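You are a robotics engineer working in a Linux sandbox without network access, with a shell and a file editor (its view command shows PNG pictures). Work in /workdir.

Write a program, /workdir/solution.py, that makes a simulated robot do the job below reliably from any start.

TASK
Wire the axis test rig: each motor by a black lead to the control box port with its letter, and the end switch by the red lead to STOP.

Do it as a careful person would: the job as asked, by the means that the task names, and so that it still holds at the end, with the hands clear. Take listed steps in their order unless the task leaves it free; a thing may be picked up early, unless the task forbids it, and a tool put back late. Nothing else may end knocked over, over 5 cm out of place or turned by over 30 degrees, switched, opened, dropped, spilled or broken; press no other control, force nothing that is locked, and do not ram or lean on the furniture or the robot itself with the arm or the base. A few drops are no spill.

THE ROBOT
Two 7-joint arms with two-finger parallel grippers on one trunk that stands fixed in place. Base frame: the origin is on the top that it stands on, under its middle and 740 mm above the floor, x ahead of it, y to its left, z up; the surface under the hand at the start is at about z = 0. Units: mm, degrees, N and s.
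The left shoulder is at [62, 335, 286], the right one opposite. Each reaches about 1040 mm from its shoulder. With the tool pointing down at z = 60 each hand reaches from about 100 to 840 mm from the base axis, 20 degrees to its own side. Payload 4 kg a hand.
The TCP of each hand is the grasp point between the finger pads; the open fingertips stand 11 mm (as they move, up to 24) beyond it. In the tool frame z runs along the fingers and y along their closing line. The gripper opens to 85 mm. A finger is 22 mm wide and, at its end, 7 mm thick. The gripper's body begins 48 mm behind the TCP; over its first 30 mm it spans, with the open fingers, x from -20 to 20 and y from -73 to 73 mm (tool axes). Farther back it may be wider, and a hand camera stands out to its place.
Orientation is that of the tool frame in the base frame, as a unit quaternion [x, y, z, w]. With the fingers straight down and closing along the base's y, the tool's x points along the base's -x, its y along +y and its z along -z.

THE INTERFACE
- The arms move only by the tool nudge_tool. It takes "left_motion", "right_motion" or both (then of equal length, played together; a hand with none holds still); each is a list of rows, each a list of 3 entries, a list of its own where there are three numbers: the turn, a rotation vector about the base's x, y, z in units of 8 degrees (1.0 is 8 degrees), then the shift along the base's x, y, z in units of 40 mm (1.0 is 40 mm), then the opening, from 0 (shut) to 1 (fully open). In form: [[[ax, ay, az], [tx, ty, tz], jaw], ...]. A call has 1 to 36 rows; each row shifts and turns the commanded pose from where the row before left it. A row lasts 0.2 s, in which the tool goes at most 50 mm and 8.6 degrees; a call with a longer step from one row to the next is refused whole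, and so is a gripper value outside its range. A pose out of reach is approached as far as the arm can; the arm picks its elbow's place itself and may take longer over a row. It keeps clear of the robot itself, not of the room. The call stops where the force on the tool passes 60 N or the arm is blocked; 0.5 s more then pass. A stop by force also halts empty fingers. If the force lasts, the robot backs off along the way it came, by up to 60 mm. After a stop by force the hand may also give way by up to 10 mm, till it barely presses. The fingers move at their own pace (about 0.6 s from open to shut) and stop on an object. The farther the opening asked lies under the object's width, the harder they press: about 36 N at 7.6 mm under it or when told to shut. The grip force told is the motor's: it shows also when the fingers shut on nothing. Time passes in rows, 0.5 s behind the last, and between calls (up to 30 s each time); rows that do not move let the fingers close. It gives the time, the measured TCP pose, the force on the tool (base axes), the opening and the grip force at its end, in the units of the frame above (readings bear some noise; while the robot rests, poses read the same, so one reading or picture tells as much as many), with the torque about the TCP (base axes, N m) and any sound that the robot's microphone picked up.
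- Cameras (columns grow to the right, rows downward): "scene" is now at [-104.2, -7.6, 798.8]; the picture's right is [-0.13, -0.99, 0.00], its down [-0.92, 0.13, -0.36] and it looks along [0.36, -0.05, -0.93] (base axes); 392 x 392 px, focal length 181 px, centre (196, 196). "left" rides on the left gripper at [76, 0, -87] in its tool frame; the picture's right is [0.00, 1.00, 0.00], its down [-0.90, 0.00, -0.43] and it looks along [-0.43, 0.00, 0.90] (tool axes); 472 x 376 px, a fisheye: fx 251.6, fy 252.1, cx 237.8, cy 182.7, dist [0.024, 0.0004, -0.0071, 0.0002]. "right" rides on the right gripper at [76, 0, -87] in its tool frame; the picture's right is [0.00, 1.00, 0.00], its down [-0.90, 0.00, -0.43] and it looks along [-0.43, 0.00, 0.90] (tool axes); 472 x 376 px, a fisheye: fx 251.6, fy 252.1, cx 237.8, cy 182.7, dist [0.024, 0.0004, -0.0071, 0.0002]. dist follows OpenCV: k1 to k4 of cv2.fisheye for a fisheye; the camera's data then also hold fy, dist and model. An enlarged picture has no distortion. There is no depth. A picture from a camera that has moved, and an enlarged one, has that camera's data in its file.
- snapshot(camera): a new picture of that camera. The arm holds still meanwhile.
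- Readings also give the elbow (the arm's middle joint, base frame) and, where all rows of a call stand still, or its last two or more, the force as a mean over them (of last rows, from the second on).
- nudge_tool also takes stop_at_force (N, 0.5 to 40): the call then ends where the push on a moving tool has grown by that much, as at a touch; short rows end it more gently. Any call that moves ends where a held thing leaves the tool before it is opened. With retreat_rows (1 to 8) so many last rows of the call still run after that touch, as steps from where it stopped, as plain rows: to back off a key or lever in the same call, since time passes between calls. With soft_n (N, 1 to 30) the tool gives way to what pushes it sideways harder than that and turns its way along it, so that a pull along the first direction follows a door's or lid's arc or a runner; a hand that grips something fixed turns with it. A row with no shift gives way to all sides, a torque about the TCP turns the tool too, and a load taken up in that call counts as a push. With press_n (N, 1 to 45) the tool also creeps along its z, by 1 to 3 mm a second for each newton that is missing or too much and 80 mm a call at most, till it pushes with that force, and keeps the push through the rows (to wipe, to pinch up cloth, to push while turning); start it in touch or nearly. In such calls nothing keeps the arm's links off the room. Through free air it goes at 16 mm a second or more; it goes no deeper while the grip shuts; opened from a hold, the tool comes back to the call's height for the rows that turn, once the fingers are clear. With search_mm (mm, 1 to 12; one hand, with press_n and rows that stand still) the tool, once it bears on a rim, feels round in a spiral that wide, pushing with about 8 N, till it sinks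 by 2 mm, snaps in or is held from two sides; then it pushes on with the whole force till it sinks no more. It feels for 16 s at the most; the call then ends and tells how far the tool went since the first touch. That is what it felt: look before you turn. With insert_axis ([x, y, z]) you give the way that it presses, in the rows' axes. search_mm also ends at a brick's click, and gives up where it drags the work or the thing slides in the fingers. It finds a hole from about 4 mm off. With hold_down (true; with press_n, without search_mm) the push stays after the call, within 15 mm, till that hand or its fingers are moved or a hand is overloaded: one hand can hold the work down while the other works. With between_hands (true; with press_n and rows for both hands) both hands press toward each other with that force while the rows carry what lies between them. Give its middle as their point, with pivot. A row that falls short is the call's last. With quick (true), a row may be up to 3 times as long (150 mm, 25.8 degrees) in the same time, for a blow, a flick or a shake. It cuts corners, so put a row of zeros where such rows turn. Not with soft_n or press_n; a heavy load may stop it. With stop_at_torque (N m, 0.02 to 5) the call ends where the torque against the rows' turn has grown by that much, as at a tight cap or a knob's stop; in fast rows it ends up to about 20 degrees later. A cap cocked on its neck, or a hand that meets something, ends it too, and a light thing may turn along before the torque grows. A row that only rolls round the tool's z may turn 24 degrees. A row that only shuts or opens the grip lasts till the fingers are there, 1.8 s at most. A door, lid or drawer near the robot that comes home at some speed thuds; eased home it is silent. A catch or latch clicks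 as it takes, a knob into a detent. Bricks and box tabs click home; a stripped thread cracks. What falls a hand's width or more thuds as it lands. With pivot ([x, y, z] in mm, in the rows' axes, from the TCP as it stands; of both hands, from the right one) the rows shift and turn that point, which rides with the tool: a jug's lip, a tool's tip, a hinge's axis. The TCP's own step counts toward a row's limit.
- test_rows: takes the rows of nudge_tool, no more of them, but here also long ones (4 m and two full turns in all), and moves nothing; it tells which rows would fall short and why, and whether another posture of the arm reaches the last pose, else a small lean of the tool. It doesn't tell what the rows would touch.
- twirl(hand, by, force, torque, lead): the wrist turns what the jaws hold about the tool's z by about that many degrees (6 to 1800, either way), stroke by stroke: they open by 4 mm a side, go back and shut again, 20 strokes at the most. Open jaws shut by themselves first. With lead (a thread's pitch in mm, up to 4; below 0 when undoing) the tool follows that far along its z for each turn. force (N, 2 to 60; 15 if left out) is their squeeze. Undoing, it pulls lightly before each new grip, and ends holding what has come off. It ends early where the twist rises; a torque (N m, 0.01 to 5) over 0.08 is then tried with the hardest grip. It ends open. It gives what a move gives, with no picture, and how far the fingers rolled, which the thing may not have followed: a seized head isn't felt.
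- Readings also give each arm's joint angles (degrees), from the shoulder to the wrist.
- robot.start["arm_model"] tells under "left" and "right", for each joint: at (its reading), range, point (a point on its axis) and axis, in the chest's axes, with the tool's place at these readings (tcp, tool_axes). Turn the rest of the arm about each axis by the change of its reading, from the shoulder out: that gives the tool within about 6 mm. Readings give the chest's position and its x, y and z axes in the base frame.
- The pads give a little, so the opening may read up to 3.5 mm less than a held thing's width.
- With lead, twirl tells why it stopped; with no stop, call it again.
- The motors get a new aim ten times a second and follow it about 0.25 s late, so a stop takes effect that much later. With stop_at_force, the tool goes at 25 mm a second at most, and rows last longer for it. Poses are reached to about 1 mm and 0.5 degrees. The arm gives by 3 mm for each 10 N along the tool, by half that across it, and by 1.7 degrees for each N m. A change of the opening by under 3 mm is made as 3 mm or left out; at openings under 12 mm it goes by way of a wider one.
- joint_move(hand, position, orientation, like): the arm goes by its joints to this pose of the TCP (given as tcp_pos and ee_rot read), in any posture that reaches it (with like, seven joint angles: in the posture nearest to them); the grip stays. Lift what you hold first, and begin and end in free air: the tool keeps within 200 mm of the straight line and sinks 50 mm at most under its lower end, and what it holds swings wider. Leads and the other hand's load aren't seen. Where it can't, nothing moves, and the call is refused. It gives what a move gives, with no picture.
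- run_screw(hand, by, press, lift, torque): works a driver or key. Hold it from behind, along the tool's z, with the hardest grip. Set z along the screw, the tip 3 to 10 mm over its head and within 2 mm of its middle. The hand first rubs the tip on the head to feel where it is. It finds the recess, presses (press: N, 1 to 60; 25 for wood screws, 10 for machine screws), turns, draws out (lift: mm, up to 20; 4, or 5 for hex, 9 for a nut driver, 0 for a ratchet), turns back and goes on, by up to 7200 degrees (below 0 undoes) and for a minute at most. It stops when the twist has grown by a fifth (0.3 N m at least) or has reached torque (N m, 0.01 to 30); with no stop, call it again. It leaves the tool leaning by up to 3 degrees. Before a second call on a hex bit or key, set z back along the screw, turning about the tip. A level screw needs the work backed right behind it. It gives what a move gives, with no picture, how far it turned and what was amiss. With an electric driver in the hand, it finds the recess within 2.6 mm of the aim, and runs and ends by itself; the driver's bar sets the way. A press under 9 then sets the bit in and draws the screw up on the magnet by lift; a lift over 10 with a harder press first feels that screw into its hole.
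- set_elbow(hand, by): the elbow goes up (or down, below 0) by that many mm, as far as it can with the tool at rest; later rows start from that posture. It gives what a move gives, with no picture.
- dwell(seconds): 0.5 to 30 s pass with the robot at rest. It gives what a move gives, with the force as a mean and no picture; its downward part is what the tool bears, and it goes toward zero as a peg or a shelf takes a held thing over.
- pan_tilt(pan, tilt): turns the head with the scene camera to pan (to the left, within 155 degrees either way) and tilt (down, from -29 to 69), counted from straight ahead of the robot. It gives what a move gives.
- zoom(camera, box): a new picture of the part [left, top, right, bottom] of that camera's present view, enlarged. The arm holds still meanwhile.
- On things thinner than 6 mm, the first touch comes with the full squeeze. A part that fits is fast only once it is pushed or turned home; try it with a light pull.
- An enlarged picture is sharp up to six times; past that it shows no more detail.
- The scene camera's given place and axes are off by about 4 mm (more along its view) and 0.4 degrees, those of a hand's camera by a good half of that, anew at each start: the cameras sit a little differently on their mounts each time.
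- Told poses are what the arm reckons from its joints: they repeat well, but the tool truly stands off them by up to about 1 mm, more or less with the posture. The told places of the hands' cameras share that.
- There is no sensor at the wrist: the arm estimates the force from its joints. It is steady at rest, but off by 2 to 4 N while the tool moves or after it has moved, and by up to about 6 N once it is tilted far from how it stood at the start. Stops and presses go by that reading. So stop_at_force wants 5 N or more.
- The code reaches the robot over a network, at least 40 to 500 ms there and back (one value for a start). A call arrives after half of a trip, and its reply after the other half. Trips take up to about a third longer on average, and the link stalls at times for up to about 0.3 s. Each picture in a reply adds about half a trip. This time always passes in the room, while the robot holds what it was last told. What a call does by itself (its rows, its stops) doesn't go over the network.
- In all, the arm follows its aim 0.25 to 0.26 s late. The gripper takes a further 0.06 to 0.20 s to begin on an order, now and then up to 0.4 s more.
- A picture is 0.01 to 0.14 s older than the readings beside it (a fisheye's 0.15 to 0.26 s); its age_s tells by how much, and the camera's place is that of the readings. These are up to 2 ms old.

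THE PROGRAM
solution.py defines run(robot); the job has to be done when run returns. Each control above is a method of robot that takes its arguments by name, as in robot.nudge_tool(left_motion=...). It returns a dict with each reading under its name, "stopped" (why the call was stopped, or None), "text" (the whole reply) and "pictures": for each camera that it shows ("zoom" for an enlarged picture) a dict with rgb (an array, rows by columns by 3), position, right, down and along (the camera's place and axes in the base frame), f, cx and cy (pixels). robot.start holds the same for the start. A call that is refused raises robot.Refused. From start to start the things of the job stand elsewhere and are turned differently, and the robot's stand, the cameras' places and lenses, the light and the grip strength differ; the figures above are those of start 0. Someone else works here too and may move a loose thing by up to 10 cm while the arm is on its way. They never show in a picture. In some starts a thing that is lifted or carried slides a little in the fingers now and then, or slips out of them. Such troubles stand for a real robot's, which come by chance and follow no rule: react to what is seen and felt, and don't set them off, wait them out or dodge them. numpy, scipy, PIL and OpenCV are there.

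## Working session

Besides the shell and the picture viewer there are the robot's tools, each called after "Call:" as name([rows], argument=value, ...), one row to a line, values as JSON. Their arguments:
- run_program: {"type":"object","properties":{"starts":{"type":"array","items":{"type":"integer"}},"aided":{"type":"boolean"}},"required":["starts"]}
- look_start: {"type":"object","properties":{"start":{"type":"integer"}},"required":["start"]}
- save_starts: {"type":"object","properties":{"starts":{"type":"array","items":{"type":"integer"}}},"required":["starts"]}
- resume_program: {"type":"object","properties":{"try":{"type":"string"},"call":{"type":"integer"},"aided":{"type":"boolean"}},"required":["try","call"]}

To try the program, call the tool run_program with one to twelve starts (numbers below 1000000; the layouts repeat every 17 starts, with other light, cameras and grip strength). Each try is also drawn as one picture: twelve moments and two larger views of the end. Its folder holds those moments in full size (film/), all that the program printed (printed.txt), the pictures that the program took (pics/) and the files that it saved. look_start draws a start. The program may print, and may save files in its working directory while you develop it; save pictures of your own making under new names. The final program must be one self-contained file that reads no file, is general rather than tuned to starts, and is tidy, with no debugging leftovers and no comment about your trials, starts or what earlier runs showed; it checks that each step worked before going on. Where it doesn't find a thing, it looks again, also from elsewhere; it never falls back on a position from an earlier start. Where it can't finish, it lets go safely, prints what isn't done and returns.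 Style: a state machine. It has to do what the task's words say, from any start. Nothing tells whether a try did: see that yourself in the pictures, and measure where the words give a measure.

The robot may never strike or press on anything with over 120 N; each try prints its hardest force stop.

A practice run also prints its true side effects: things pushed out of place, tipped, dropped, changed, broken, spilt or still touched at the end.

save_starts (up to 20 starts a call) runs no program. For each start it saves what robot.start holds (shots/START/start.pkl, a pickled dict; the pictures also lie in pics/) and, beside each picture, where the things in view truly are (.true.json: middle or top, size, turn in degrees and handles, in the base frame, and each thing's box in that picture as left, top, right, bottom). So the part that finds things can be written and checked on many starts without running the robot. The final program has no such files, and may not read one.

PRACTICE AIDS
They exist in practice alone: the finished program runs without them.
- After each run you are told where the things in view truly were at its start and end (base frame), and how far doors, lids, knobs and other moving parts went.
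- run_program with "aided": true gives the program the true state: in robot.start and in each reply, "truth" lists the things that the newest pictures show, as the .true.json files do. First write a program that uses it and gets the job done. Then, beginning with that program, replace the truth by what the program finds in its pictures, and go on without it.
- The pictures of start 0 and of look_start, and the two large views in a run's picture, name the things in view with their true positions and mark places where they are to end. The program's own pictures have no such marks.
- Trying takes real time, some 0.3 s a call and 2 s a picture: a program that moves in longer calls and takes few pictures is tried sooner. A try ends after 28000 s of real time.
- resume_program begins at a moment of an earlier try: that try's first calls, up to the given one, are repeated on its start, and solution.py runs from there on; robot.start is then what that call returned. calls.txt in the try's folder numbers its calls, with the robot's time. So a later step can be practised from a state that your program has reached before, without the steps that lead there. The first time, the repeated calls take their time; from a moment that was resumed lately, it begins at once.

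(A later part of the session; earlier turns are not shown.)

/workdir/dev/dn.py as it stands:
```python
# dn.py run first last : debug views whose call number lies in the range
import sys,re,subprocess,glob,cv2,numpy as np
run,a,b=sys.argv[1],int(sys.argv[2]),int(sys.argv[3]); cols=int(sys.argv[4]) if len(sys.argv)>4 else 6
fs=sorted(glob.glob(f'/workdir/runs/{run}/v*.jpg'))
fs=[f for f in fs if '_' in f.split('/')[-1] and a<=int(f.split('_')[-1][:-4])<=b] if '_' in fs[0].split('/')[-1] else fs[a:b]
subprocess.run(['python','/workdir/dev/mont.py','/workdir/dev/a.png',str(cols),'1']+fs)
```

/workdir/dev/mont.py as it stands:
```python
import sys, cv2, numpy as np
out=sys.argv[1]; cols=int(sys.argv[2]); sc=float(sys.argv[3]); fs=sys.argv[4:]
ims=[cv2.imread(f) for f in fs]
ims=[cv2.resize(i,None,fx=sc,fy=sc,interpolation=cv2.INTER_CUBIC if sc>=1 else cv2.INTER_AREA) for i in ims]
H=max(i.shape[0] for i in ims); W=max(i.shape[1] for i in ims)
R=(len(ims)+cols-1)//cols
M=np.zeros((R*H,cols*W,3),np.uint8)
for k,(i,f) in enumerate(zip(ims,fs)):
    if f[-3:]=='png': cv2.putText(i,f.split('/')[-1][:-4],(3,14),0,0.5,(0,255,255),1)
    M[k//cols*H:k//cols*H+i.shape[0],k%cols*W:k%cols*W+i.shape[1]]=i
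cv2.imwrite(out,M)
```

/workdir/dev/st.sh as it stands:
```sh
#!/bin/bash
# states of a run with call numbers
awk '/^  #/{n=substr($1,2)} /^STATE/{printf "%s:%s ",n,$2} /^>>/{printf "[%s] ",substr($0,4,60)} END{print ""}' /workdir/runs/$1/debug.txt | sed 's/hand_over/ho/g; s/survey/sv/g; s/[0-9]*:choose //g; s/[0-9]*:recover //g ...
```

Call:
run_program(starts=[1,0,7,4,13,2,9,16], aided=true)

```text
start 1: the program ran to its end; ended at 2035 s after 908 calls; force stops 2, the hardest at 60 N; side effects: none; picture: runs/020_start1/film.png
truly, at the start (base frame, mm): black motor lead middle [49.0, 176.0, 17.0]; motor plug middle [77.0, 83.0, 6.0], turned -123.0 degrees; motor plug middle [38.0, 86.0, 6.0], turned 117.0 degrees; black motor lead middle [-31.0, 189.0, 17.0]; motor plug middle [-9.0, 95.0, 6.0], turned 10.0 degrees; black motor lead middle [475.0, 512.0, 5.0]; motor plug middle [385.0, 477.0, 6.0], turned 145.0 degrees; motor plug middle [377.0, 515.0, 6.0], turned 149.0 degrees; red switch lead middle [173.0, 21.0, 11.0]; switch plug middle [156.0, -6.0, 6.0], turned 68.0 degrees; switch plug middle [118.0, 8.0, 6.0], turned 57.0 degrees; axis test rig middle [364.0, 182.0, 34.0], turned 112.0 degrees; orange t-shirt middle [256.0, 693.0, 30.0], its own corners (two of the hem, then the upper outer ends) [[235.0, 616.0, 2.0], [284.0, 682.0, 5.0], [341.0, 681.0, 1.0], [166.0, 638.0, 1.0]], the middle of its top edge [280.0, 791.0, 9.0], 18% lying open
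truly, at the end (base frame, mm): black motor lead middle [207.0, 231.0, 31.0]; motor plug middle [184.0, 137.0, 14.0], turned 132.0 degrees; motor plug middle [175.0, 366.0, 12.0], turned 24.0 degrees; black motor lead middle [-31.0, 189.0, 17.0]; motor plug middle [-9.0, 95.0, 6.0], turned 10.0 degrees; black motor lead middle [455.0, -115.0, 6.0]; motor plug middle [392.0, -107.0, 7.0], turned -151.0 degrees; motor plug middle [393.0, -137.0, 12.0], turned -126.0 degrees; red switch lead middle [181.0, 3.0, 11.0]; switch plug middle [157.0, -8.0, 6.0], turned 36.0 degrees; switch plug middle [118.0, 6.0, 6.0], turned 124.0 degrees; red fuse middle [272.0, -518.0, 16.0], turned 90.0 degrees; blue fuse middle [272.0, -466.0, 16.0], turned 90.0 degrees; memory stick middle [232.0, -466.0, 28.0], turned 90.0 degrees; grey relay middle [232.0, -518.0, 23.0], turned 90.0 degrees; green terminal plug middle [188.0, -518.0, 18.0], turned 90.0 degrees
insert: the plug does not go in
insert: the plug does not go in
trail: there is no place that the right arm can get to
trail: there is no place that the right arm can get to
hand_over: the plug has slid too far in the fingers
pick_up: the arm can't get down to the plug
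hand_over: the plug has slid too far in the fingers
trail: the far plug of a crumpled lead is not to be had
the left arm did not arrive (stopped in row 7 (right hand): the held thing left the tool; the commanded pose is now the measured one)
pull: the plug slipped out of the fingers
present: the hands can't meet
lay_down: there is no place that the left arm can get to
Not done: 8 plugs are not in their sockets.
cpu 134.3 calls 908

start 0: the program ran to its end; ended at 3129 s after 1388 calls; force stops 0; side effects: none; picture: runs/020_start0/film.png
truly, at the start (base frame, mm): black motor lead middle [63.0, -110.0, 11.0]; motor plug middle [75.0, -208.0, 6.0], turned -15.0 degrees; motor plug middle [35.0, -203.0, 6.0], turned 79.0 degrees; black motor lead middle [5.0, -199.0, 14.0]; motor plug middle [-49.0, -279.0, 6.0], turned -73.0 degrees; black motor lead middle [419.0, 231.0, 6.0]; motor plug middle [342.0, 173.0, 6.0], turned 161.0 degrees; motor plug middle [323.0, 209.0, 6.0], turned 161.0 degrees; red switch lead middle [178.0, -171.0, 13.0]; switch plug middle [164.0, -193.0, 6.0], turned 71.0 degrees; switch plug middle [126.0, -181.0, 6.0], turned 27.0 degrees; axis test rig middle [354.0, -158.0, 34.0], turned 101.0 degrees; yellow towel middle [253.0, -606.0, 19.0], its own corners [[196.0, -553.0, 1.0], [156.0, -627.0, 1.0], [375.0, -639.0, 1.0], [322.0, -476.0, 1.0]], 27% lying open
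truly, at the end (base frame, mm): black motor lead middle [316.0, -265.0, 67.0]; motor plug middle [391.0, -261.0, 79.0], turned -79.0 degrees; motor plug middle [293.0, -201.0, 67.0], turned 101.0 degrees; black motor lead middle [300.0, -125.0, 97.0]; motor plug middle [365.0, -119.0, 79.0], turned -79.0 degrees; motor plug middle [282.0, -142.0, 67.0], turned 99.0 degrees; black motor lead middle [443.0, -52.0, 40.0]; motor plug middle [348.0, -115.0, 81.0], turned 3.0 degrees; motor plug middle [457.0, 84.0, 10.0], turned -127.0 degrees; red switch lead middle [353.0, -93.0, 90.0]; switch plug middle [389.0, -188.0, 61.0], turned -81.0 degrees; switch plug middle [270.0, -83.0, 67.0], turned 99.0 degrees; folded orange t-shirt middle [401.0, 613.0, 31.0], turned 91.0 degrees; folded orange t-shirt middle [395.0, 606.0, 10.0], turned 89.0 degrees; orange t-shirt middle [255.0, 393.0, 30.0], its own corners (two of the hem, then the upper outer ends) [[235.0, 316.0, 2.0], [284.0, 382.0, 5.0], [341.0, 381.0, 1.0], [166.0, 338.0, 1.0]], the middle of its top edge [280.0, 491.0, 9.0], 18% lying open; yellow towel middle [253.0, -606.0, 19.0], its own corners [[196.0, -553.0, 1.0], [156.0, -627.0, 1.0], [375.0, -639.0, 1.0], [322.0, -476.0, 1.0]], 27% lying open
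pick_up: the plug has been moved
measure: the plug's outline is unclear
pick_up: the fingers closed to 0.0 mm, not on the plug alone
pick_up: the fingers closed to 18.8 mm, not on the plug alone
present: the hands can't meet
lay_down: there is no place that the left arm can get to
lay_down: there is no place that the left arm can get to
lay_down: there is no place that the left arm can get to
pick_up: the plug has been moved
measure: the plug's outline is unclear
insert: the plug does not go in
Not done: 2 plugs are not in their sockets.
cpu 211.9 calls 1388

start 7: the program ran to its end; ended at 3336 s after 1420 calls; force stops 1, the hardest at 60 N; side effects: none; picture: runs/020_start7/film.png
truly, at the start (base frame, mm): black motor lead middle [450.0, 257.0, 15.0]; motor plug middle [441.0, 325.0, 6.0], turned -158.0 degrees; motor plug middle [481.0, 328.0, 6.0], turned -60.0 degrees; black motor lead middle [573.0, 120.0, 4.0]; motor plug middle [514.0, 197.0, 6.0], turned 72.0 degrees; motor plug middle [549.0, 216.0, 6.0], turned 80.0 degrees; black motor lead middle [0.0, -119.0, 12.0]; motor plug middle [77.0, -162.0, 6.0], turned 16.0 degrees; motor plug middle [54.0, -196.0, 6.0], turned -90.0 degrees; red switch lead middle [363.0, 201.0, 10.0]; switch plug middle [303.0, 266.0, 6.0], turned -72.0 degrees; switch plug middle [341.0, 279.0, 6.0], turned 110.0 degrees; axis test rig middle [178.0, 52.0, 34.0], turned -83.0 degrees
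truly, at the end (base frame, mm): black motor lead middle [403.0, 98.0, 17.0]; motor plug middle [368.0, 217.0, 14.0], turned 167.0 degrees; motor plug middle [449.0, -35.0, 12.0], turned -48.0 degrees; black motor lead middle [293.0, 7.0, 39.0]; motor plug middle [333.0, 19.0, 6.0], turned 118.0 degrees; motor plug middle [294.0, 77.0, 39.0], turned -151.0 degrees; black motor lead middle [0.0, -119.0, 12.0]; motor plug middle [77.0, -162.0, 6.0], turned 16.0 degrees; motor plug middle [54.0, -196.0, 6.0], turned -90.0 degrees; red switch lead middle [363.0, 203.0, 10.0]; switch plug middle [303.0, 266.0, 6.0], turned -72.0 degrees; switch plug middle [338.0, 281.0, 6.0], turned 115.0 degrees; orange t-shirt middle [245.0, -393.0, 30.0], its own corners (two of the hem, then the upper outer ends) [[266.0, -316.0, 2.0], [216.0, -382.0, 5.0], [159.0, -381.0, 1.0], [334.0, -338.0, 1.0]], the middle of its top edge [220.0, -492.0, 9.0], 18% lying open; yellow towel middle [247.0, 606.0, 19.0], its own corners [[304.0, 553.0, 1.0], [344.0, 627.0, 1.0], [125.0, 639.0, 1.0], [178.0, 476.0, 1.0]], 27% lying open; orange terminal plug middle [312.0, 766.0, 18.0], turned -90.0 degrees; memory stick middle [268.0, 766.0, 28.0], turned -90.0 degrees
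measure: the plug's outline is unclear
measure: the plug's outline is unclear
insert: the plug does not go in
hand_over: the plug is not to be made out in the fingers
insert: the plug does not go in
carry: the arm can't take the plug to the socket
insert: the plug does not go in
insert: the plug does not go in
pick_up: the plug has been moved
measure: the plug's outline is unclear
insert: the right arm did not arrive (out of reach)
Not done: 8 plugs are not in their sockets.
cpu 245.7 calls 1420

start 4: the program ran to its end; ended at 3285 s after 1277 calls; force stops 1, the hardest at 60 N; side effects: none; picture: runs/020_start4/film.png
truly, at the start (base frame, mm): black motor lead middle [435.0, 142.0, 8.0]; motor plug middle [416.0, 237.0, 6.0], turned 46.0 degrees; motor plug middle [456.0, 237.0, 6.0], turned 23.0 degrees; black motor lead middle [518.0, 123.0, 5.0]; motor plug middle [512.0, 220.0, 6.0], turned 37.0 degrees; motor plug middle [552.0, 215.0, 6.0], turned 41.0 degrees; black motor lead middle [-4.0, -225.0, 10.0]; motor plug middle [79.0, -215.0, 6.0], turned 67.0 degrees; motor plug middle [87.0, -255.0, 6.0], turned -13.0 degrees; red switch lead middle [403.0, 58.0, 9.0]; switch plug middle [355.0, 144.0, 6.0], turned -173.0 degrees; switch plug middle [394.0, 155.0, 6.0], turned 110.0 degrees; axis test rig middle [180.0, 6.0, 34.0], turned -93.0 degrees; orange t-shirt middle [245.0, -443.0, 30.0], its own corners (two of the hem, then the upper outer ends) [[266.0, -366.0, 2.0], [216.0, -432.0, 5.0], [159.0, -431.0, 1.0], [334.0, -388.0, 1.0]], the middle of its top edge [220.0, -541.0, 9.0], 18% lying open
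truly, at the end (base frame, mm): black motor lead middle [550.0, 148.0, 9.0]; motor plug middle [489.0, 45.0, 13.0], turned 66.0 degrees; motor plug middle [493.0, 196.0, 9.0], turned -139.0 degrees; black motor lead middle [254.0, -137.0, 30.0]; motor plug middle [333.0, -79.0, 7.0], turned 25.0 degrees; motor plug middle [241.0, -48.0, 65.0], turned -76.0 degrees; black motor lead middle [241.0, -49.0, 78.0]; motor plug middle [252.0, -32.0, 72.0], turned -150.0 degrees; motor plug middle [160.0, -29.0, 79.0], turned -91.0 degrees; red switch lead middle [403.0, 3.0, 7.0]; switch plug middle [360.0, 86.0, 6.0], turned 167.0 degrees; switch plug middle [409.0, 108.0, 6.0], turned 96.0 degrees; orange t-shirt middle [245.0, -443.0, 30.0], its own corners (two of the hem, then the upper outer ends) [[266.0, -366.0, 2.0], [216.0, -432.0, 5.0], [159.0, -431.0, 1.0], [334.0, -388.0, 1.0]], the middle of its top edge [220.0, -541.0, 9.0], 18% lying open; yellow towel middle [247.0, 556.0, 19.0], its own corners [[304.0, 503.0, 1.0], [344.0, 577.0, 1.0], [125.0, 589.0, 1.0], [177.0, 426.0, 1.0]], 27% lying open; orange terminal plug middle [312.0, 716.0, 18.0], turned -90.0 degrees; memory stick middle [268.0, 716.0, 28.0], turned -90.0 degrees
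insert: the right arm did not arrive (out of reach)
lay_down: there is no place that the right arm can get to
lay_down: there is no place that the right arm can get to
lay_down: there is no place that the right arm can get to
hand_over: the plug is not to be made out in the fingers
insert: the plug does not go in
hand_over: the plug has slid too far in the fingers
measure: the plug's outline is unclear
hand_over: the left arm did not arrive (out of reach)
insert: the plug does not go in
insert: the plug does not go in
Not done: 6 plugs are not in their sockets.
cpu 221.6 calls 1277

start 13: the program ran to its end; ended at 3540 s after 1329 calls; force stops 0; side effects: none; picture: runs/020_start13/film.png
truly, at the start (base frame, mm): black motor lead middle [443.0, 181.0, 14.0]; motor plug middle [420.0, 276.0, 6.0], turned -177.0 degrees; motor plug middle [460.0, 276.0, 6.0], turned 131.0 degrees; black motor lead middle [475.0, 126.0, 9.0]; motor plug middle [490.0, 215.0, 6.0], turned 139.0 degrees; motor plug middle [529.0, 206.0, 6.0], turned 51.0 degrees; black motor lead middle [95.0, -185.0, 12.0]; motor plug middle [161.0, -126.0, 6.0], turned 166.0 degrees; motor plug middle [185.0, -159.0, 6.0], turned -29.0 degrees; red switch lead middle [308.0, 272.0, 12.0]; switch plug middle [338.0, 353.0, 6.0], turned 157.0 degrees; switch plug middle [375.0, 338.0, 6.0], turned 40.0 degrees; axis test rig middle [202.0, 81.0, 34.0], turned -77.0 degrees; orange t-shirt middle [245.0, -393.0, 30.0], its own corners (two of the hem, then the upper outer ends) [[266.0, -316.0, 2.0], [216.0, -382.0, 5.0], [159.0, -381.0, 1.0], [334.0, -338.0, 1.0]], the middle of its top edge [220.0, -491.0, 9.0], 18% lying open
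truly, at the end (base frame, mm): black motor lead middle [352.0, 308.0, 8.0]; motor plug middle [407.0, 214.0, 10.0], turned 159.0 degrees; motor plug middle [413.0, 409.0, 10.0], turned 24.0 degrees; black motor lead middle [355.0, 98.0, 59.0]; motor plug middle [276.0, 68.0, 67.0], turned 104.0 degrees; motor plug middle [436.0, 76.0, 10.0], turned -18.0 degrees; black motor lead middle [317.0, -165.0, 18.0]; motor plug middle [198.0, -233.0, 6.0], turned -13.0 degrees; motor plug middle [417.0, -166.0, 9.0], turned 96.0 degrees; red switch lead middle [340.0, 105.0, 12.0]; switch plug middle [346.0, 180.0, 6.0], turned 153.0 degrees; switch plug middle [349.0, 209.0, 6.0], turned 113.0 degrees; orange t-shirt middle [245.0, -393.0, 30.0], its own corners (two of the hem, then the upper outer ends) [[266.0, -316.0, 2.0], [216.0, -382.0, 5.0], [159.0, -381.0, 1.0], [334.0, -338.0, 1.0]], the middle of its top edge [220.0, -491.0, 9.0], 18% lying open; yellow towel middle [247.0, 606.0, 19.0], its own corners [[304.0, 553.0, 1.0], [344.0, 627.0, 1.0], [125.0, 639.0, 1.0], [177.0, 476.0, 1.0]], 27% lying open; orange terminal plug middle [312.0, 766.0, 18.0], turned -90.0 degrees; memory stick middle [268.0, 766.0, 28.0], turned -90.0 degrees
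hand_over: the plug has slid too far in the fingers
hand_over: the plug has slid too far in the fingers
trail: the far plug of a crumpled lead is not to be had
pick_up: the fingers closed to 0.0 mm, not on the plug alone
trail: the far plug of a crumpled lead is not to be had
hand_over: the plug has slid too far in the fingers
insert: the plug does not go in
insert: the plug does not go in
pick_up: the fingers came down on something
hand_over: the plug has slid too far in the fingers
carry: the right arm did not arrive (stopped in row 5 (right hand): the force on the tool changed by as much as was asked; the commanded pose now lies on the row's line, as far along as the tool got)
Not done: 7 plugs are not in their sockets.
cpu 222.5 calls 1329

start 2: the program ran to its end; ended at 2710 s after 1053 calls; force stops 0; side effects: none; picture: runs/020_start2/film.png
truly, at the start (base frame, mm): black motor lead middle [78.0, -122.0, 21.0]; motor plug middle [77.0, -150.0, 6.0], turned 103.0 degrees; motor plug middle [38.0, -160.0, 6.0], turned -45.0 degrees; black motor lead middle [-61.0, -150.0, 6.0]; black motor lead middle [360.0, 83.0, 4.0]; motor plug middle [273.0, 127.0, 6.0], turned 97.0 degrees; motor plug middle [297.0, 158.0, 6.0], turned 103.0 degrees; red switch lead middle [178.0, -135.0, 13.0]; switch plug middle [187.0, -223.0, 6.0], turned -26.0 degrees; switch plug middle [146.0, -221.0, 6.0], turned -168.0 degrees; axis test rig middle [356.0, -159.0, 34.0], turned 70.0 degrees; yellow towel middle [253.0, -606.0, 19.0], its own corners [[196.0, -553.0, 1.0], [156.0, -627.0, 1.0], [375.0, -639.0, 1.0], [322.0, -476.0, 1.0]], 27% lying open
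truly, at the end (base frame, mm): black motor lead middle [304.0, -102.0, 88.0]; motor plug middle [385.0, -131.0, 79.0], turned -110.0 degrees; motor plug middle [302.0, -107.0, 67.0], turned -112.0 degrees; black motor lead middle [318.0, -46.0, 50.0]; motor plug middle [284.0, -166.0, 69.0], turned 61.0 degrees; motor plug middle [228.0, -21.0, 8.0], turned -106.0 degrees; black motor lead middle [341.0, 130.0, 20.0]; motor plug middle [389.0, 86.0, 7.0], turned 22.0 degrees; motor plug middle [266.0, 120.0, 8.0], turned 99.0 degrees; red switch lead middle [178.0, -135.0, 13.0]; switch plug middle [187.0, -223.0, 6.0], turned -26.0 degrees; switch plug middle [146.0, -221.0, 6.0], turned -168.0 degrees; folded orange t-shirt middle [401.0, 613.0, 31.0], turned 91.0 degrees; folded orange t-shirt middle [395.0, 606.0, 10.0], turned 89.0 degrees; orange t-shirt middle [256.0, 393.0, 30.0], its own corners (two of the hem, then the upper outer ends) [[235.0, 316.0, 2.0], [284.0, 382.0, 5.0], [341.0, 381.0, 1.0], [166.0, 338.0, 1.0]], the middle of its top edge [280.0, 491.0, 9.0], 18% lying open; yellow towel middle [253.0, -606.0, 19.0], its own corners [[196.0, -553.0, 1.0], [156.0, -627.0, 1.0], [375.0, -639.0, 1.0], [322.0, -476.0, 1.0]], 27% lying open
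hand_over: the plug has slid too far in the fingers
hand_over: the plug has slid too far in the fingers
carry: the arm can't take the plug to the socket
insert: the plug does not go in
hand_over: the plug has slid too far in the fingers
lay_down: there is no place that the left arm can get to
lay_down: there is no place that the left arm can get to
lay_down: there is no place that the left arm can get to
lay_down: there is no place that the left arm can get to
measure: the plug's outline is unclear
insert: the left arm did not arrive (out of reach)
Not done: 6 plugs are not in their sockets.
cpu 180.4 calls 1053

start 9: the program ran to its end; ended at 3276 s after 1375 calls; force stops 3, the hardest at 60 N; side effects: none; picture: runs/020_start9/film.png
truly, at the start (base frame, mm): black motor lead middle [96.0, -166.0, 12.0]; motor plug middle [78.0, -221.0, 6.0], turned 74.0 degrees; motor plug middle [39.0, -212.0, 6.0], turned 169.0 degrees; black motor lead middle [-27.0, -183.0, 16.0]; black motor lead middle [309.0, 166.0, 15.0]; motor plug middle [228.0, 121.0, 6.0], turned 151.0 degrees; motor plug middle [211.0, 157.0, 6.0], turned 122.0 degrees; red switch lead middle [165.0, -211.0, 17.0]; switch plug middle [162.0, -260.0, 6.0], turned -14.0 degrees; switch plug middle [122.0, -254.0, 6.0], turned -145.0 degrees; axis test rig middle [345.0, -158.0, 34.0], turned 119.0 degrees; yellow towel middle [253.0, -606.0, 19.0], its own corners [[196.0, -553.0, 1.0], [156.0, -627.0, 1.0], [375.0, -639.0, 1.0], [322.0, -476.0, 1.0]], 27% lying open
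truly, at the end (base frame, mm): black motor lead middle [361.0, 117.0, 13.0]; motor plug middle [280.0, 31.0, 8.0], turned -124.0 degrees; motor plug middle [456.0, 172.0, 11.0], turned -158.0 degrees; black motor lead middle [-27.0, -183.0, 16.0]; black motor lead middle [180.0, -168.0, 56.0]; motor plug middle [272.0, -164.0, 67.0], turned -61.0 degrees; motor plug middle [152.0, -143.0, 14.0], turned -58.0 degrees; red switch lead middle [168.0, -212.0, 17.0]; switch plug middle [161.0, -260.0, 6.0], turned -20.0 degrees; switch plug middle [121.0, -252.0, 6.0], turned -104.0 degrees; folded orange t-shirt middle [401.0, 613.0, 31.0], turned 91.0 degrees; folded orange t-shirt middle [395.0, 606.0, 10.0], turned 89.0 degrees; orange t-shirt middle [256.0, 393.0, 30.0], its own corners (two of the hem, then the upper outer ends) [[235.0, 316.0, 2.0], [284.0, 382.0, 5.0], [341.0, 381.0, 1.0], [166.0, 338.0, 1.0]], the middle of its top edge [280.0, 491.0, 9.0], 18% lying open; yellow towel middle [253.0, -606.0, 19.0], its own corners [[196.0, -553.0, 1.0], [156.0, -627.0, 1.0], [375.0, -639.0, 1.0], [322.0, -476.0, 1.0]], 27% lying open; blue fuse middle [272.0, -766.0, 16.0], turned 90.0 degrees; memory stick middle [232.0, -766.0, 28.0], turned 90.0 degrees
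measure: the plug's outline is unclear
measure: the plug's outline is unclear
measure: the plug's outline is unclear
hand_over: the plug is not to be made out in the fingers
hand_over: the plug has slid too far in the fingers
hand_over: the plug has slid too far in the fingers
hand_over: the plug has slid too far in the fingers
insert: the plug does not go in
insert: the plug does not go in
insert: the plug does not go in
pick_up: the plug has been moved
Not done: 7 plugs are not in their sockets.
cpu 211.2 calls 1375

start 16: the program ran to its end; ended at 2730 s after 1160 calls; force stops 0; side effects: none; picture: runs/020_start16/film.png
truly, at the start (base frame, mm): black motor lead middle [439.0, 124.0, 6.0]; motor plug middle [418.0, 219.0, 6.0], turned 45.0 degrees; motor plug middle [457.0, 221.0, 6.0], turned 46.0 degrees; black motor lead middle [530.0, 118.0, 5.0]; motor plug middle [500.0, 210.0, 6.0], turned 52.0 degrees; motor plug middle [540.0, 216.0, 6.0], turned 56.0 degrees; black motor lead middle [56.0, -228.0, 4.0]; motor plug middle [132.0, -168.0, 6.0], turned -17.0 degrees; motor plug middle [151.0, -204.0, 6.0], turned -11.0 degrees; red switch lead middle [307.0, 287.0, 10.0]; switch plug middle [296.0, 375.0, 6.0], turned -176.0 degrees; switch plug middle [337.0, 376.0, 6.0], turned 0.0 degrees; orange t-shirt middle [245.0, -393.0, 30.0], its own corners (two of the hem, then the upper outer ends) [[266.0, -316.0, 2.0], [216.0, -382.0, 5.0], [159.0, -381.0, 1.0], [334.0, -338.0, 1.0]], the middle of its top edge [220.0, -491.0, 9.0], 18% lying open; axis test rig middle [195.0, 88.0, 34.0], turned -74.0 degrees
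truly, at the end (base frame, mm): black motor lead middle [329.0, 77.0, 30.0]; motor plug middle [339.0, 25.0, 11.0], turned 16.0 degrees; motor plug middle [269.0, 78.0, 67.0], turned -73.0 degrees; black motor lead middle [530.0, 118.0, 5.0]; motor plug middle [500.0, 210.0, 6.0], turned 94.0 degrees; motor plug middle [540.0, 216.0, 6.0], turned 56.0 degrees; black motor lead middle [529.0, -146.0, 4.0]; motor plug middle [464.0, -88.0, 10.0], turned 80.0 degrees; motor plug middle [495.0, -67.0, 9.0], turned 78.0 degrees; red switch lead middle [306.0, 287.0, 10.0]; switch plug middle [296.0, 375.0, 6.0], turned -177.0 degrees; switch plug middle [337.0, 376.0, 6.0], turned 5.0 degrees; orange t-shirt middle [245.0, -393.0, 30.0], its own corners (two of the hem, then the upper outer ends) [[266.0, -316.0, 2.0], [216.0, -382.0, 5.0], [159.0, -381.0, 1.0], [334.0, -338.0, 1.0]], the middle of its top edge [220.0, -491.0, 9.0], 18% lying open; yellow towel middle [247.0, 606.0, 19.0], its own corners [[304.0, 553.0, 1.0], [344.0, 627.0, 1.0], [125.0, 639.0, 1.0], [177.0, 476.0, 1.0]], 27% lying open; orange terminal plug middle [312.0, 766.0, 18.0], turned -90.0 degrees; memory stick middle [268.0, 766.0, 28.0], turned -90.0 degrees
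hand_over: the plug has slid too far in the fingers
hand_over: the plug has slid too far in the fingers
hand_over: the plug has slid too far in the fingers
insert: the plug does not go in
insert: the plug does not go in
choose: no white plug is to be had
choose: no white plug is to be had
choose: no white plug is to be had
choose: no white plug is to be had
choose: no white plug is to be had
choose: no white plug is to be had
Not done: 7 plugs are not in their sockets.
cpu 186.9 calls 1160
```

```bash
cd /workdir; grep -h "^HANG" runs/020_start*/debug.txt | awk '{printf "%s/%s  ",$2,substr($4,1,5)}' | fold -w 200; echo; grep -E "^(FIT held|COVERED|STATE hand_over|>>|FIT lying|SLOT|TOUCH|PUSH)" runs/020_start16/debug.txt | cut -c1-150 | head -48
```

```text
344/-8.63  344/-5.98  344/-4.84  344/-10.0  344/-9.73  344/-9.68  344/260.1  216/22.70  136/-9.87  140/-9.47  344/-8.49  320/-9.67  344/-4.36  344/-5.11  344/1.581  344/-8.52  344/-3.84  336/-5.42  33
2/-5.19  200/-7.97  344/2.418  328/-9.35  344/-1.41  344/-7.29  344/-7.83  344/-5.89  344/-2.94  272/-8.54  344/-2.80  340/-8.23  344/-8.68  344/-8.81  300/-9.15  344/-3.15  344/-9.38  344/-2.41  344/
-5.91  344/-1.71  324/-9.01  320/-8.14  344/-3.80  340/253.9  344/-7.70  340/-3.76  344/-8.19  344/-4.84  344/-7.74  344/-1.62  344/-7.53  344/-4.20  312/-8.47  344/-5.41  344/-8.61  344/-7.45  344/-8
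.32  344/-3.12  344/-8.44  344/-4.94  344/-10.4  344/277.7  344/-8.47  344/-1.20  100/-9.19  344/-3.24  328/-9.86  344/-7.72  344/-2.26  336/-7.33  344/-4.05  344/-8.21  344/2.076  344/-9.53  344/-4.1
1  304/-6.08  344/-1.53  344/-8.50  344/-8.46  344/-2.73  344/-8.93  332/-1.26  316/-9.29  344/-2.22  108/-7.89  120/-8.52  136/-8.74  344/1.013  344/-3.80  344/4.262  332/-2.06  344/4.310  344/-5.11 
 344/2.922  328/-6.00  344/-0.31  344/-8.31  344/-3.43  344/-7.35  344/-6.97  344/-8.41  344/3.935  344/-8.08  344/-8.75  344/-8.52  280/-4.68  344/1.494  296/-8.12  344/-3.95  332/-8.80  344/-2.51  3
12/-8.73  344/-1.67  220/-6.61  344/-1.04  344/-6.01  344/-0.89  344/258.0  296/-5.19  300/-5.29  
FIT lying 0.961038961038961 [  -0.     0.     1.     0.5   -0.9    0.     0.9    0.5   -0.   142.  -162.5    5.6]
FIT lying 0.972972972972973 [  -0.     0.     1.    -0.1   -1.     0.     1.    -0.1    0.   500.8 -186.8    5.8]
STATE hand_over
FIT held ('right', 'left') [-5. 50. 64.] [ 0.1 -0.8  0.9] [ 0.6 40.  -1.2]
COVERED 7.905204310338171 -0.6416580007960688
>> hand_over: the plug has slid too far in the fingers
FIT lying 0.948051948051948 [ -1.    0.   -0.    0.   -0.3  -1.   -0.   -1.    0.3 430.4 -38.2  13.1]
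FIT lying 0.9615384615384616 [  0.3   0.4   0.9  -0.4   0.9  -0.3  -0.9  -0.2   0.4 492.5 -13.7  14.1]
STATE hand_over
FIT held ('left', 'right') [ 7. 30. 64.] [-0.2 -0.8 -3.5] [-0.5 31.1  0.5]
COVERED 4.673107814387961 -0.7442711850312945
>> hand_over: the plug has slid too far in the fingers
FIT lying 0.9736842105263158 [ -0.   -0.    1.    1.    0.    0.   -0.    1.    0.  417.  229.3   5.5]
FIT lying 0.9861111111111112 [  -0.     0.     1.     0.6   -0.8    0.     0.8    0.6    0.   598.7 -108.4    5.6]
STATE hand_over
FIT held ('right', 'left') [-1. 51. 52.] [ 0.6 -1.1 -8.2] [-0.2  4.4 -0.6]
COVERED -1.8910471363684938 -0.07551870714509766
>> hand_over: the plug has slid too far in the fingers
FIT lying 0.9473684210526315 [  -0.3    0.2    0.9    0.5   -0.8    0.3    0.8    0.5    0.2  424.1 -116.9   10.2]
FIT lying 0.9722222222222222 [ -0.9   0.1   0.5  -0.5  -0.3  -0.8   0.   -1.    0.3 417.7 -43.9  14.2]
STATE hand_over
FIT held ('left', 'right') [ 2. 49. 50.] [-5.8 -0.7 -0.2] [-0.3  8.6  0.7]
COVERED 5.5095052629411185 -0.14781489961502087
FIT held ('left', 'right') [44. 52. 50.] [-1.  -0.8  0.2] [-0.6 -2.4  0.5]
FIT held ('left',) [56. 57. 56.] [-1.4  0.9 -0.9] [ 0.2 -5.9 -0.9]
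SLOTSCORE 0.031819552
TOUCH [ 0.2 -0.3 -7.7]
PUSH 12 {} [ 0.6 -0.4 -7.6] False
PUSH 20 {'search_mm': 3.5} [-1.7 -1.1 -7.2] False
PUSH 25 {} [-1.8 -1.4 -7.1] False
FIT held ('left',) [64. 54. 52.] [-0.2 -0.1 -0.1] [-0.1  0.1  0. ]
SLOTSCORE 0.017824424
TOUCH [ 1.  -0.3 -7. ]
PUSH 12 {} [ 1.3 -0.4 -6.9] False
PUSH 20 {'search_mm': 3.5} [-1.  -0.7 -7.1] False
PUSH 25 {} [-0.9 -1.2 -7. ] False
FIT held ('left',) [64. 54. 52.] [-0.1 -0.  -0. ] [-0.   0.1 -0. ]
SLOTSCORE -0.1561102
TOUCH [ 0.7  0.  -6.9]
PUSH 12 {} [ 0.9  0.1 -6.8] False
PUSH 20 {'search_mm': 3.5} [-1.  -0.6 -6.8] False
PUSH 25 {} [-1.1 -0.9 -6.7] False
FIT held ('left',) [65. 54. 52.] [-0.1  0.  -0. ] [-0.  0. -0.]
SLOTSCORE -0.04293728
TOUCH [ 0.7  0.3 -6.5]
PUSH 12 {} [ 0.8  0.1 -6.4] False
PUSH 25 {} [ 1.5 -0.1 -6.5] False
>> insert: the plug does not go in
```

```bash
cd /workdir; dev/st.sh 020_start16 | cut -c1-1200;  python dev/dn.py 020_start16 50 260 7
```

```text
:find_rig 49:sv 57:me 65:pu 75:pr 77:size_up 84:trail 90:me 98:pu 107:pull 122:pr 124:size_up 131:ho [ho: the plug has slid too far in the fingers] 143:lay_down 153:sv 164:me 172:pu 182:pr 184:size_up 191:trail 197:me 205:pu 214:pull 229:pr 231:size_up 238:ho [ho: the plug has slid too far in the fingers] 250:lay_down 259:sv 270:me 278:pu 288:pr 290:size_up 297:trail 303:me 311:pu 320:pull 335:pr 337:size_up 344:ho [ho: the plug has slid too far in the fingers] 356:lay_down 366:sv 377:me 385:pu 395:pr 397:size_up 404:trail 410:me 420:pu 432:pull 447:pr 449:size_up 456:ho 477:carry 486:aim 489:in 498:aim 501:in 510:aim 513:in 523:aim 526:in [in: the plug does not go in] 535:lay_down 544:sv 554:me 562:pu 572:pr 574:size_up 581:trail 587:me 595:pu 604:pull 619:pr 621:size_up 628:ho 649:carry 658:aim 661:in 672:aim 675:in 687:aim 690:in 703:aim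 706:in [in: the plug does not go in] 719:lay_down 728:sv 739:me 747:pu 757:pr 759:size_up 766:trail 772:me 780:pu 789:pull 804:pr 806:size_up 813:ho 834:carry 843:aim 846:in 854:rel 858:sv 869:me 877:pu 887:lay_down 896:sv 907:search [choose: no white plug is to be had] 943:sv 951:search [choose: no white plug is to be had] 987:sv 995:search [ch
```

View /workdir/dev/a.png

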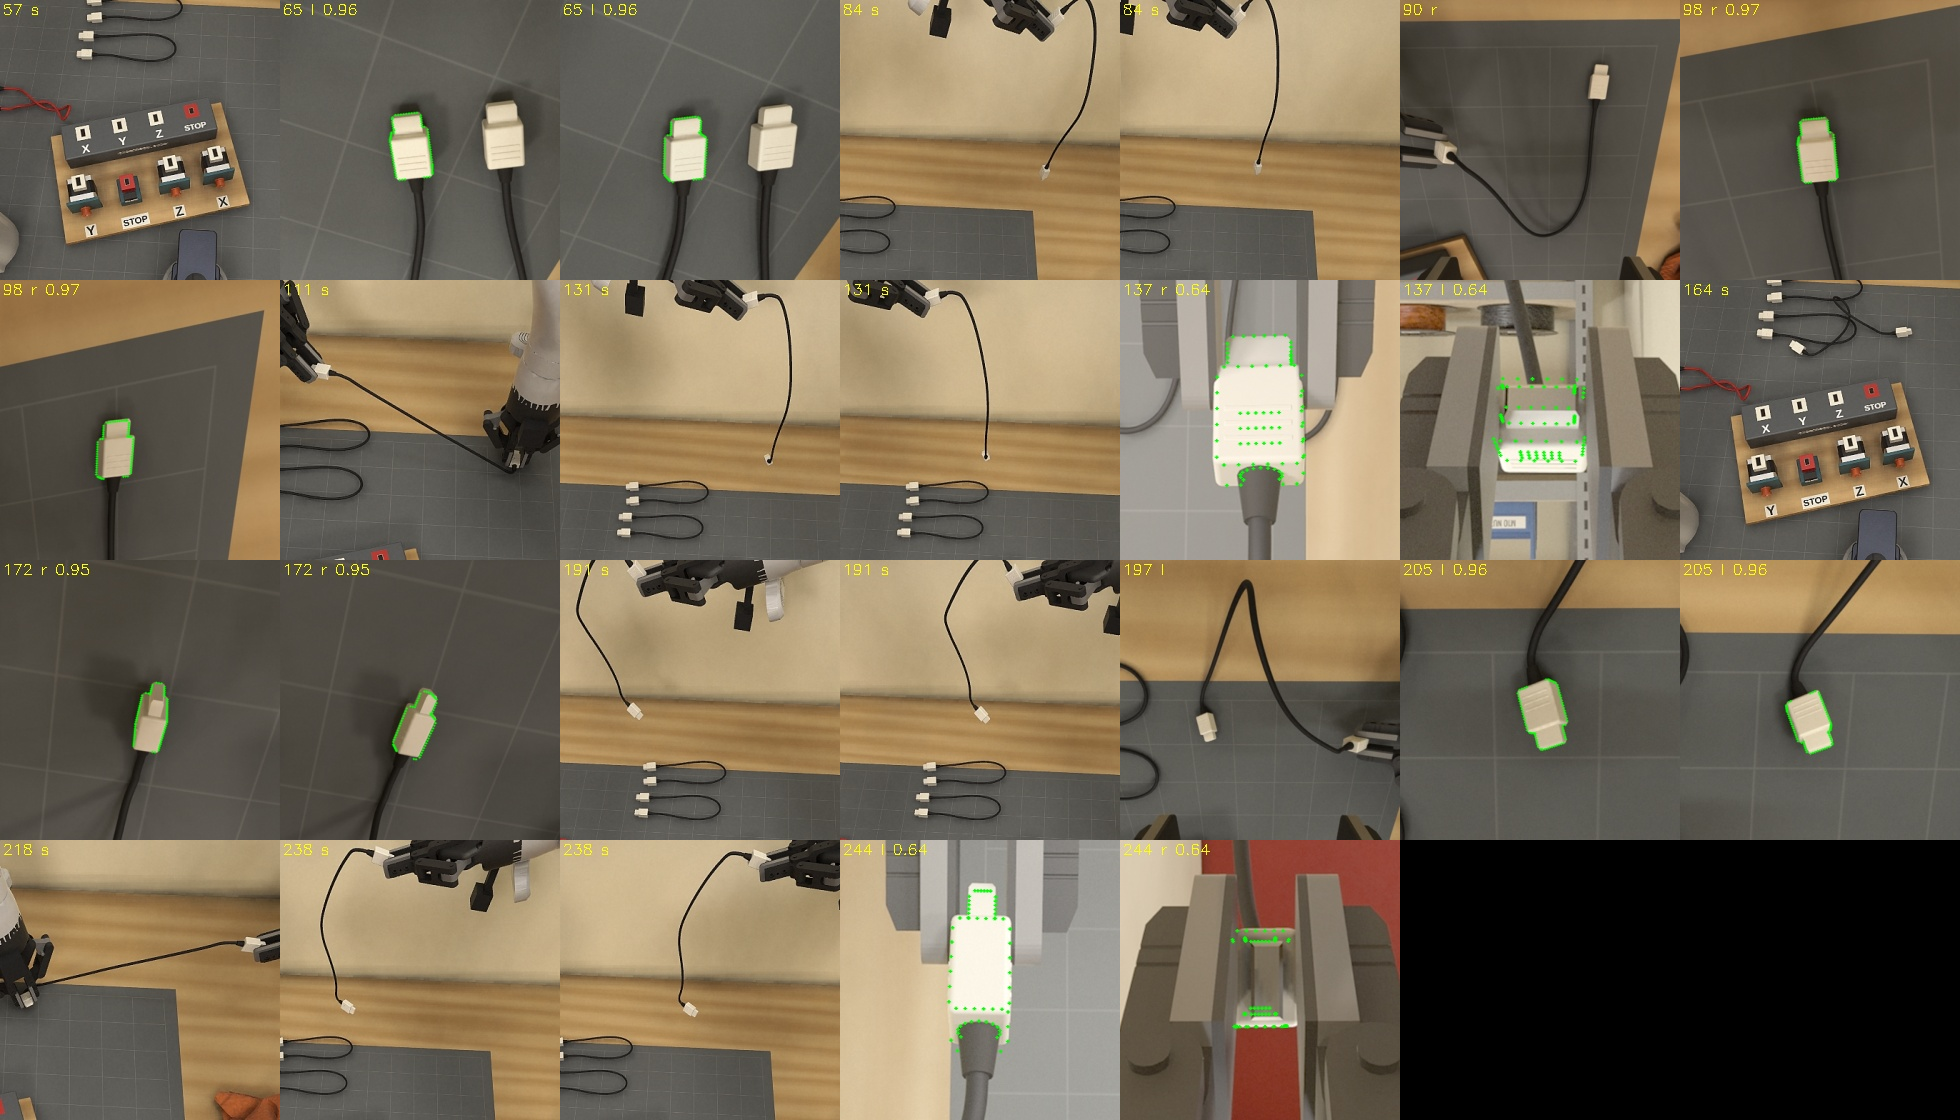

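```bash
cd /workdir; python dev/dn.py 020_start16 440 700 8; grep -h "^PULLED" runs/020_start*/debug.txt | awk '{printf "%d ",$2}' | fold -w 200; echo; grep -h "passed\|60 N\|60.0" runs/020_start*/debug.txt | grep stopped | cut -c1-220 | head
```

```text
333 346 306 326 348 327 366 317 302 354 365 360 345 365 358 341 331 329 335 351 327 351 341 319 293 302 342 335 336 306 364 333 316 292 360 345 364 333 362 357 304 364 346 341 303 363 343 362 
  #173 nudge r {'press_n': 35} t342.5 p[300.2, 156.6, 79.9] F[2.7, 0.4, -2.7] w16.5 q[12, 57, -37, 115, -93, 23, -10] ['stops so far: 1, the hardest at 60 N', 'stopped in row 9 (right hand): the force on the tool passed 
  #174 nudge r {'press_n': 45} t343.6 p[300.7, 157.1, 79.7] F[3.1, 0.1, -0.2] w15.9 q[13, 57, -37, 115, -92, 23, -11] ['stops so far: 2, the hardest at 60 N', 'stopped in row 3 (right hand): the force on the tool passed 
  #198 nudge r {'stop_at_force': 6} t382.0 p[300.6, 156.9, 80.6] F[2.5, 0.6, -0.3] w15.9 q[15, 54, -36, 113, -83, 20, -24] ['stops so far: 2, the hardest at 60 N', 'stopped in row 3 (right hand): the force on the tool ch
  #212 nudge r {'stop_at_force': 6} t402.3 p[300.0, 157.4, 80.6] F[3.1, 1.7, 0.1] w15.9 q[15, 54, -36, 113, -84, 19, -24] ['stops so far: 2, the hardest at 60 N', 'stopped in row 3 (right hand): the force on the tool cha
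  #288 nudge r {'stop_at_force': 7} t598.6 p[348.7, -264.4, 196.1] F[2.1, 2.9, -4.1] w10.7 q[8, 23, 33, 117, -37, 76, -25] ['stops so far: 2, the hardest at 60 N', 'stopped in row 24 (right hand): the force on the tool c
  #346 nudge l {'stop_at_force': 6} t740.6 p[300.8, 188.2, 95.3] F[-0.5, 0.0, 4.9] w10.7 q[-13, 43, -36, 112, 2, 59, -44] ['stops so far: 2, the hardest at 60 N', 'stopped in row 3 (left hand): the force on the tool chan
  #357 nudge l {'stop_at_force': 6} t757.7 p[303.0, 188.8, 95.4] F[-0.3, -0.6, 2.8] w10.7 q[-13, 43, -35, 112, 2, 58, -43] ['stops so far: 2, the hardest at 60 N', 'stopped in row 3 (left hand): the force on the tool cha
  #369 nudge l {'stop_at_force': 6} t775.6 p[301.8, 188.3, 95.6] F[0.6, 0.0, 3.0] w10.7 q[-12, 42, -34, 112, 1, 58, -42] ['stops so far: 2, the hardest at 60 N', 'stopped in row 3 (left hand): the force on the tool chang
  #380 nudge l {'stop_at_force': 6} t792.5 p[302.4, 189.3, 95.4] F[0.7, 0.9, 3.6] w10.7 q[-12, 42, -33, 112, 0, 58, -41] ['stops so far: 2, the hardest at 60 N', 'stopped in row 3 (left hand): the force on the tool chang
  #549 nudge l {'stop_at_force': 7} t1207.9 p[544.6, 133.8, 183.5] F[-0.7, -3.5, 0.9] w15.9 q[-9, 47, -14, 78, -34, 74, -58] ['stops so far: 2, the hardest at 60 N', 'stopped in row 20 (left hand): the force on the tool 
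```

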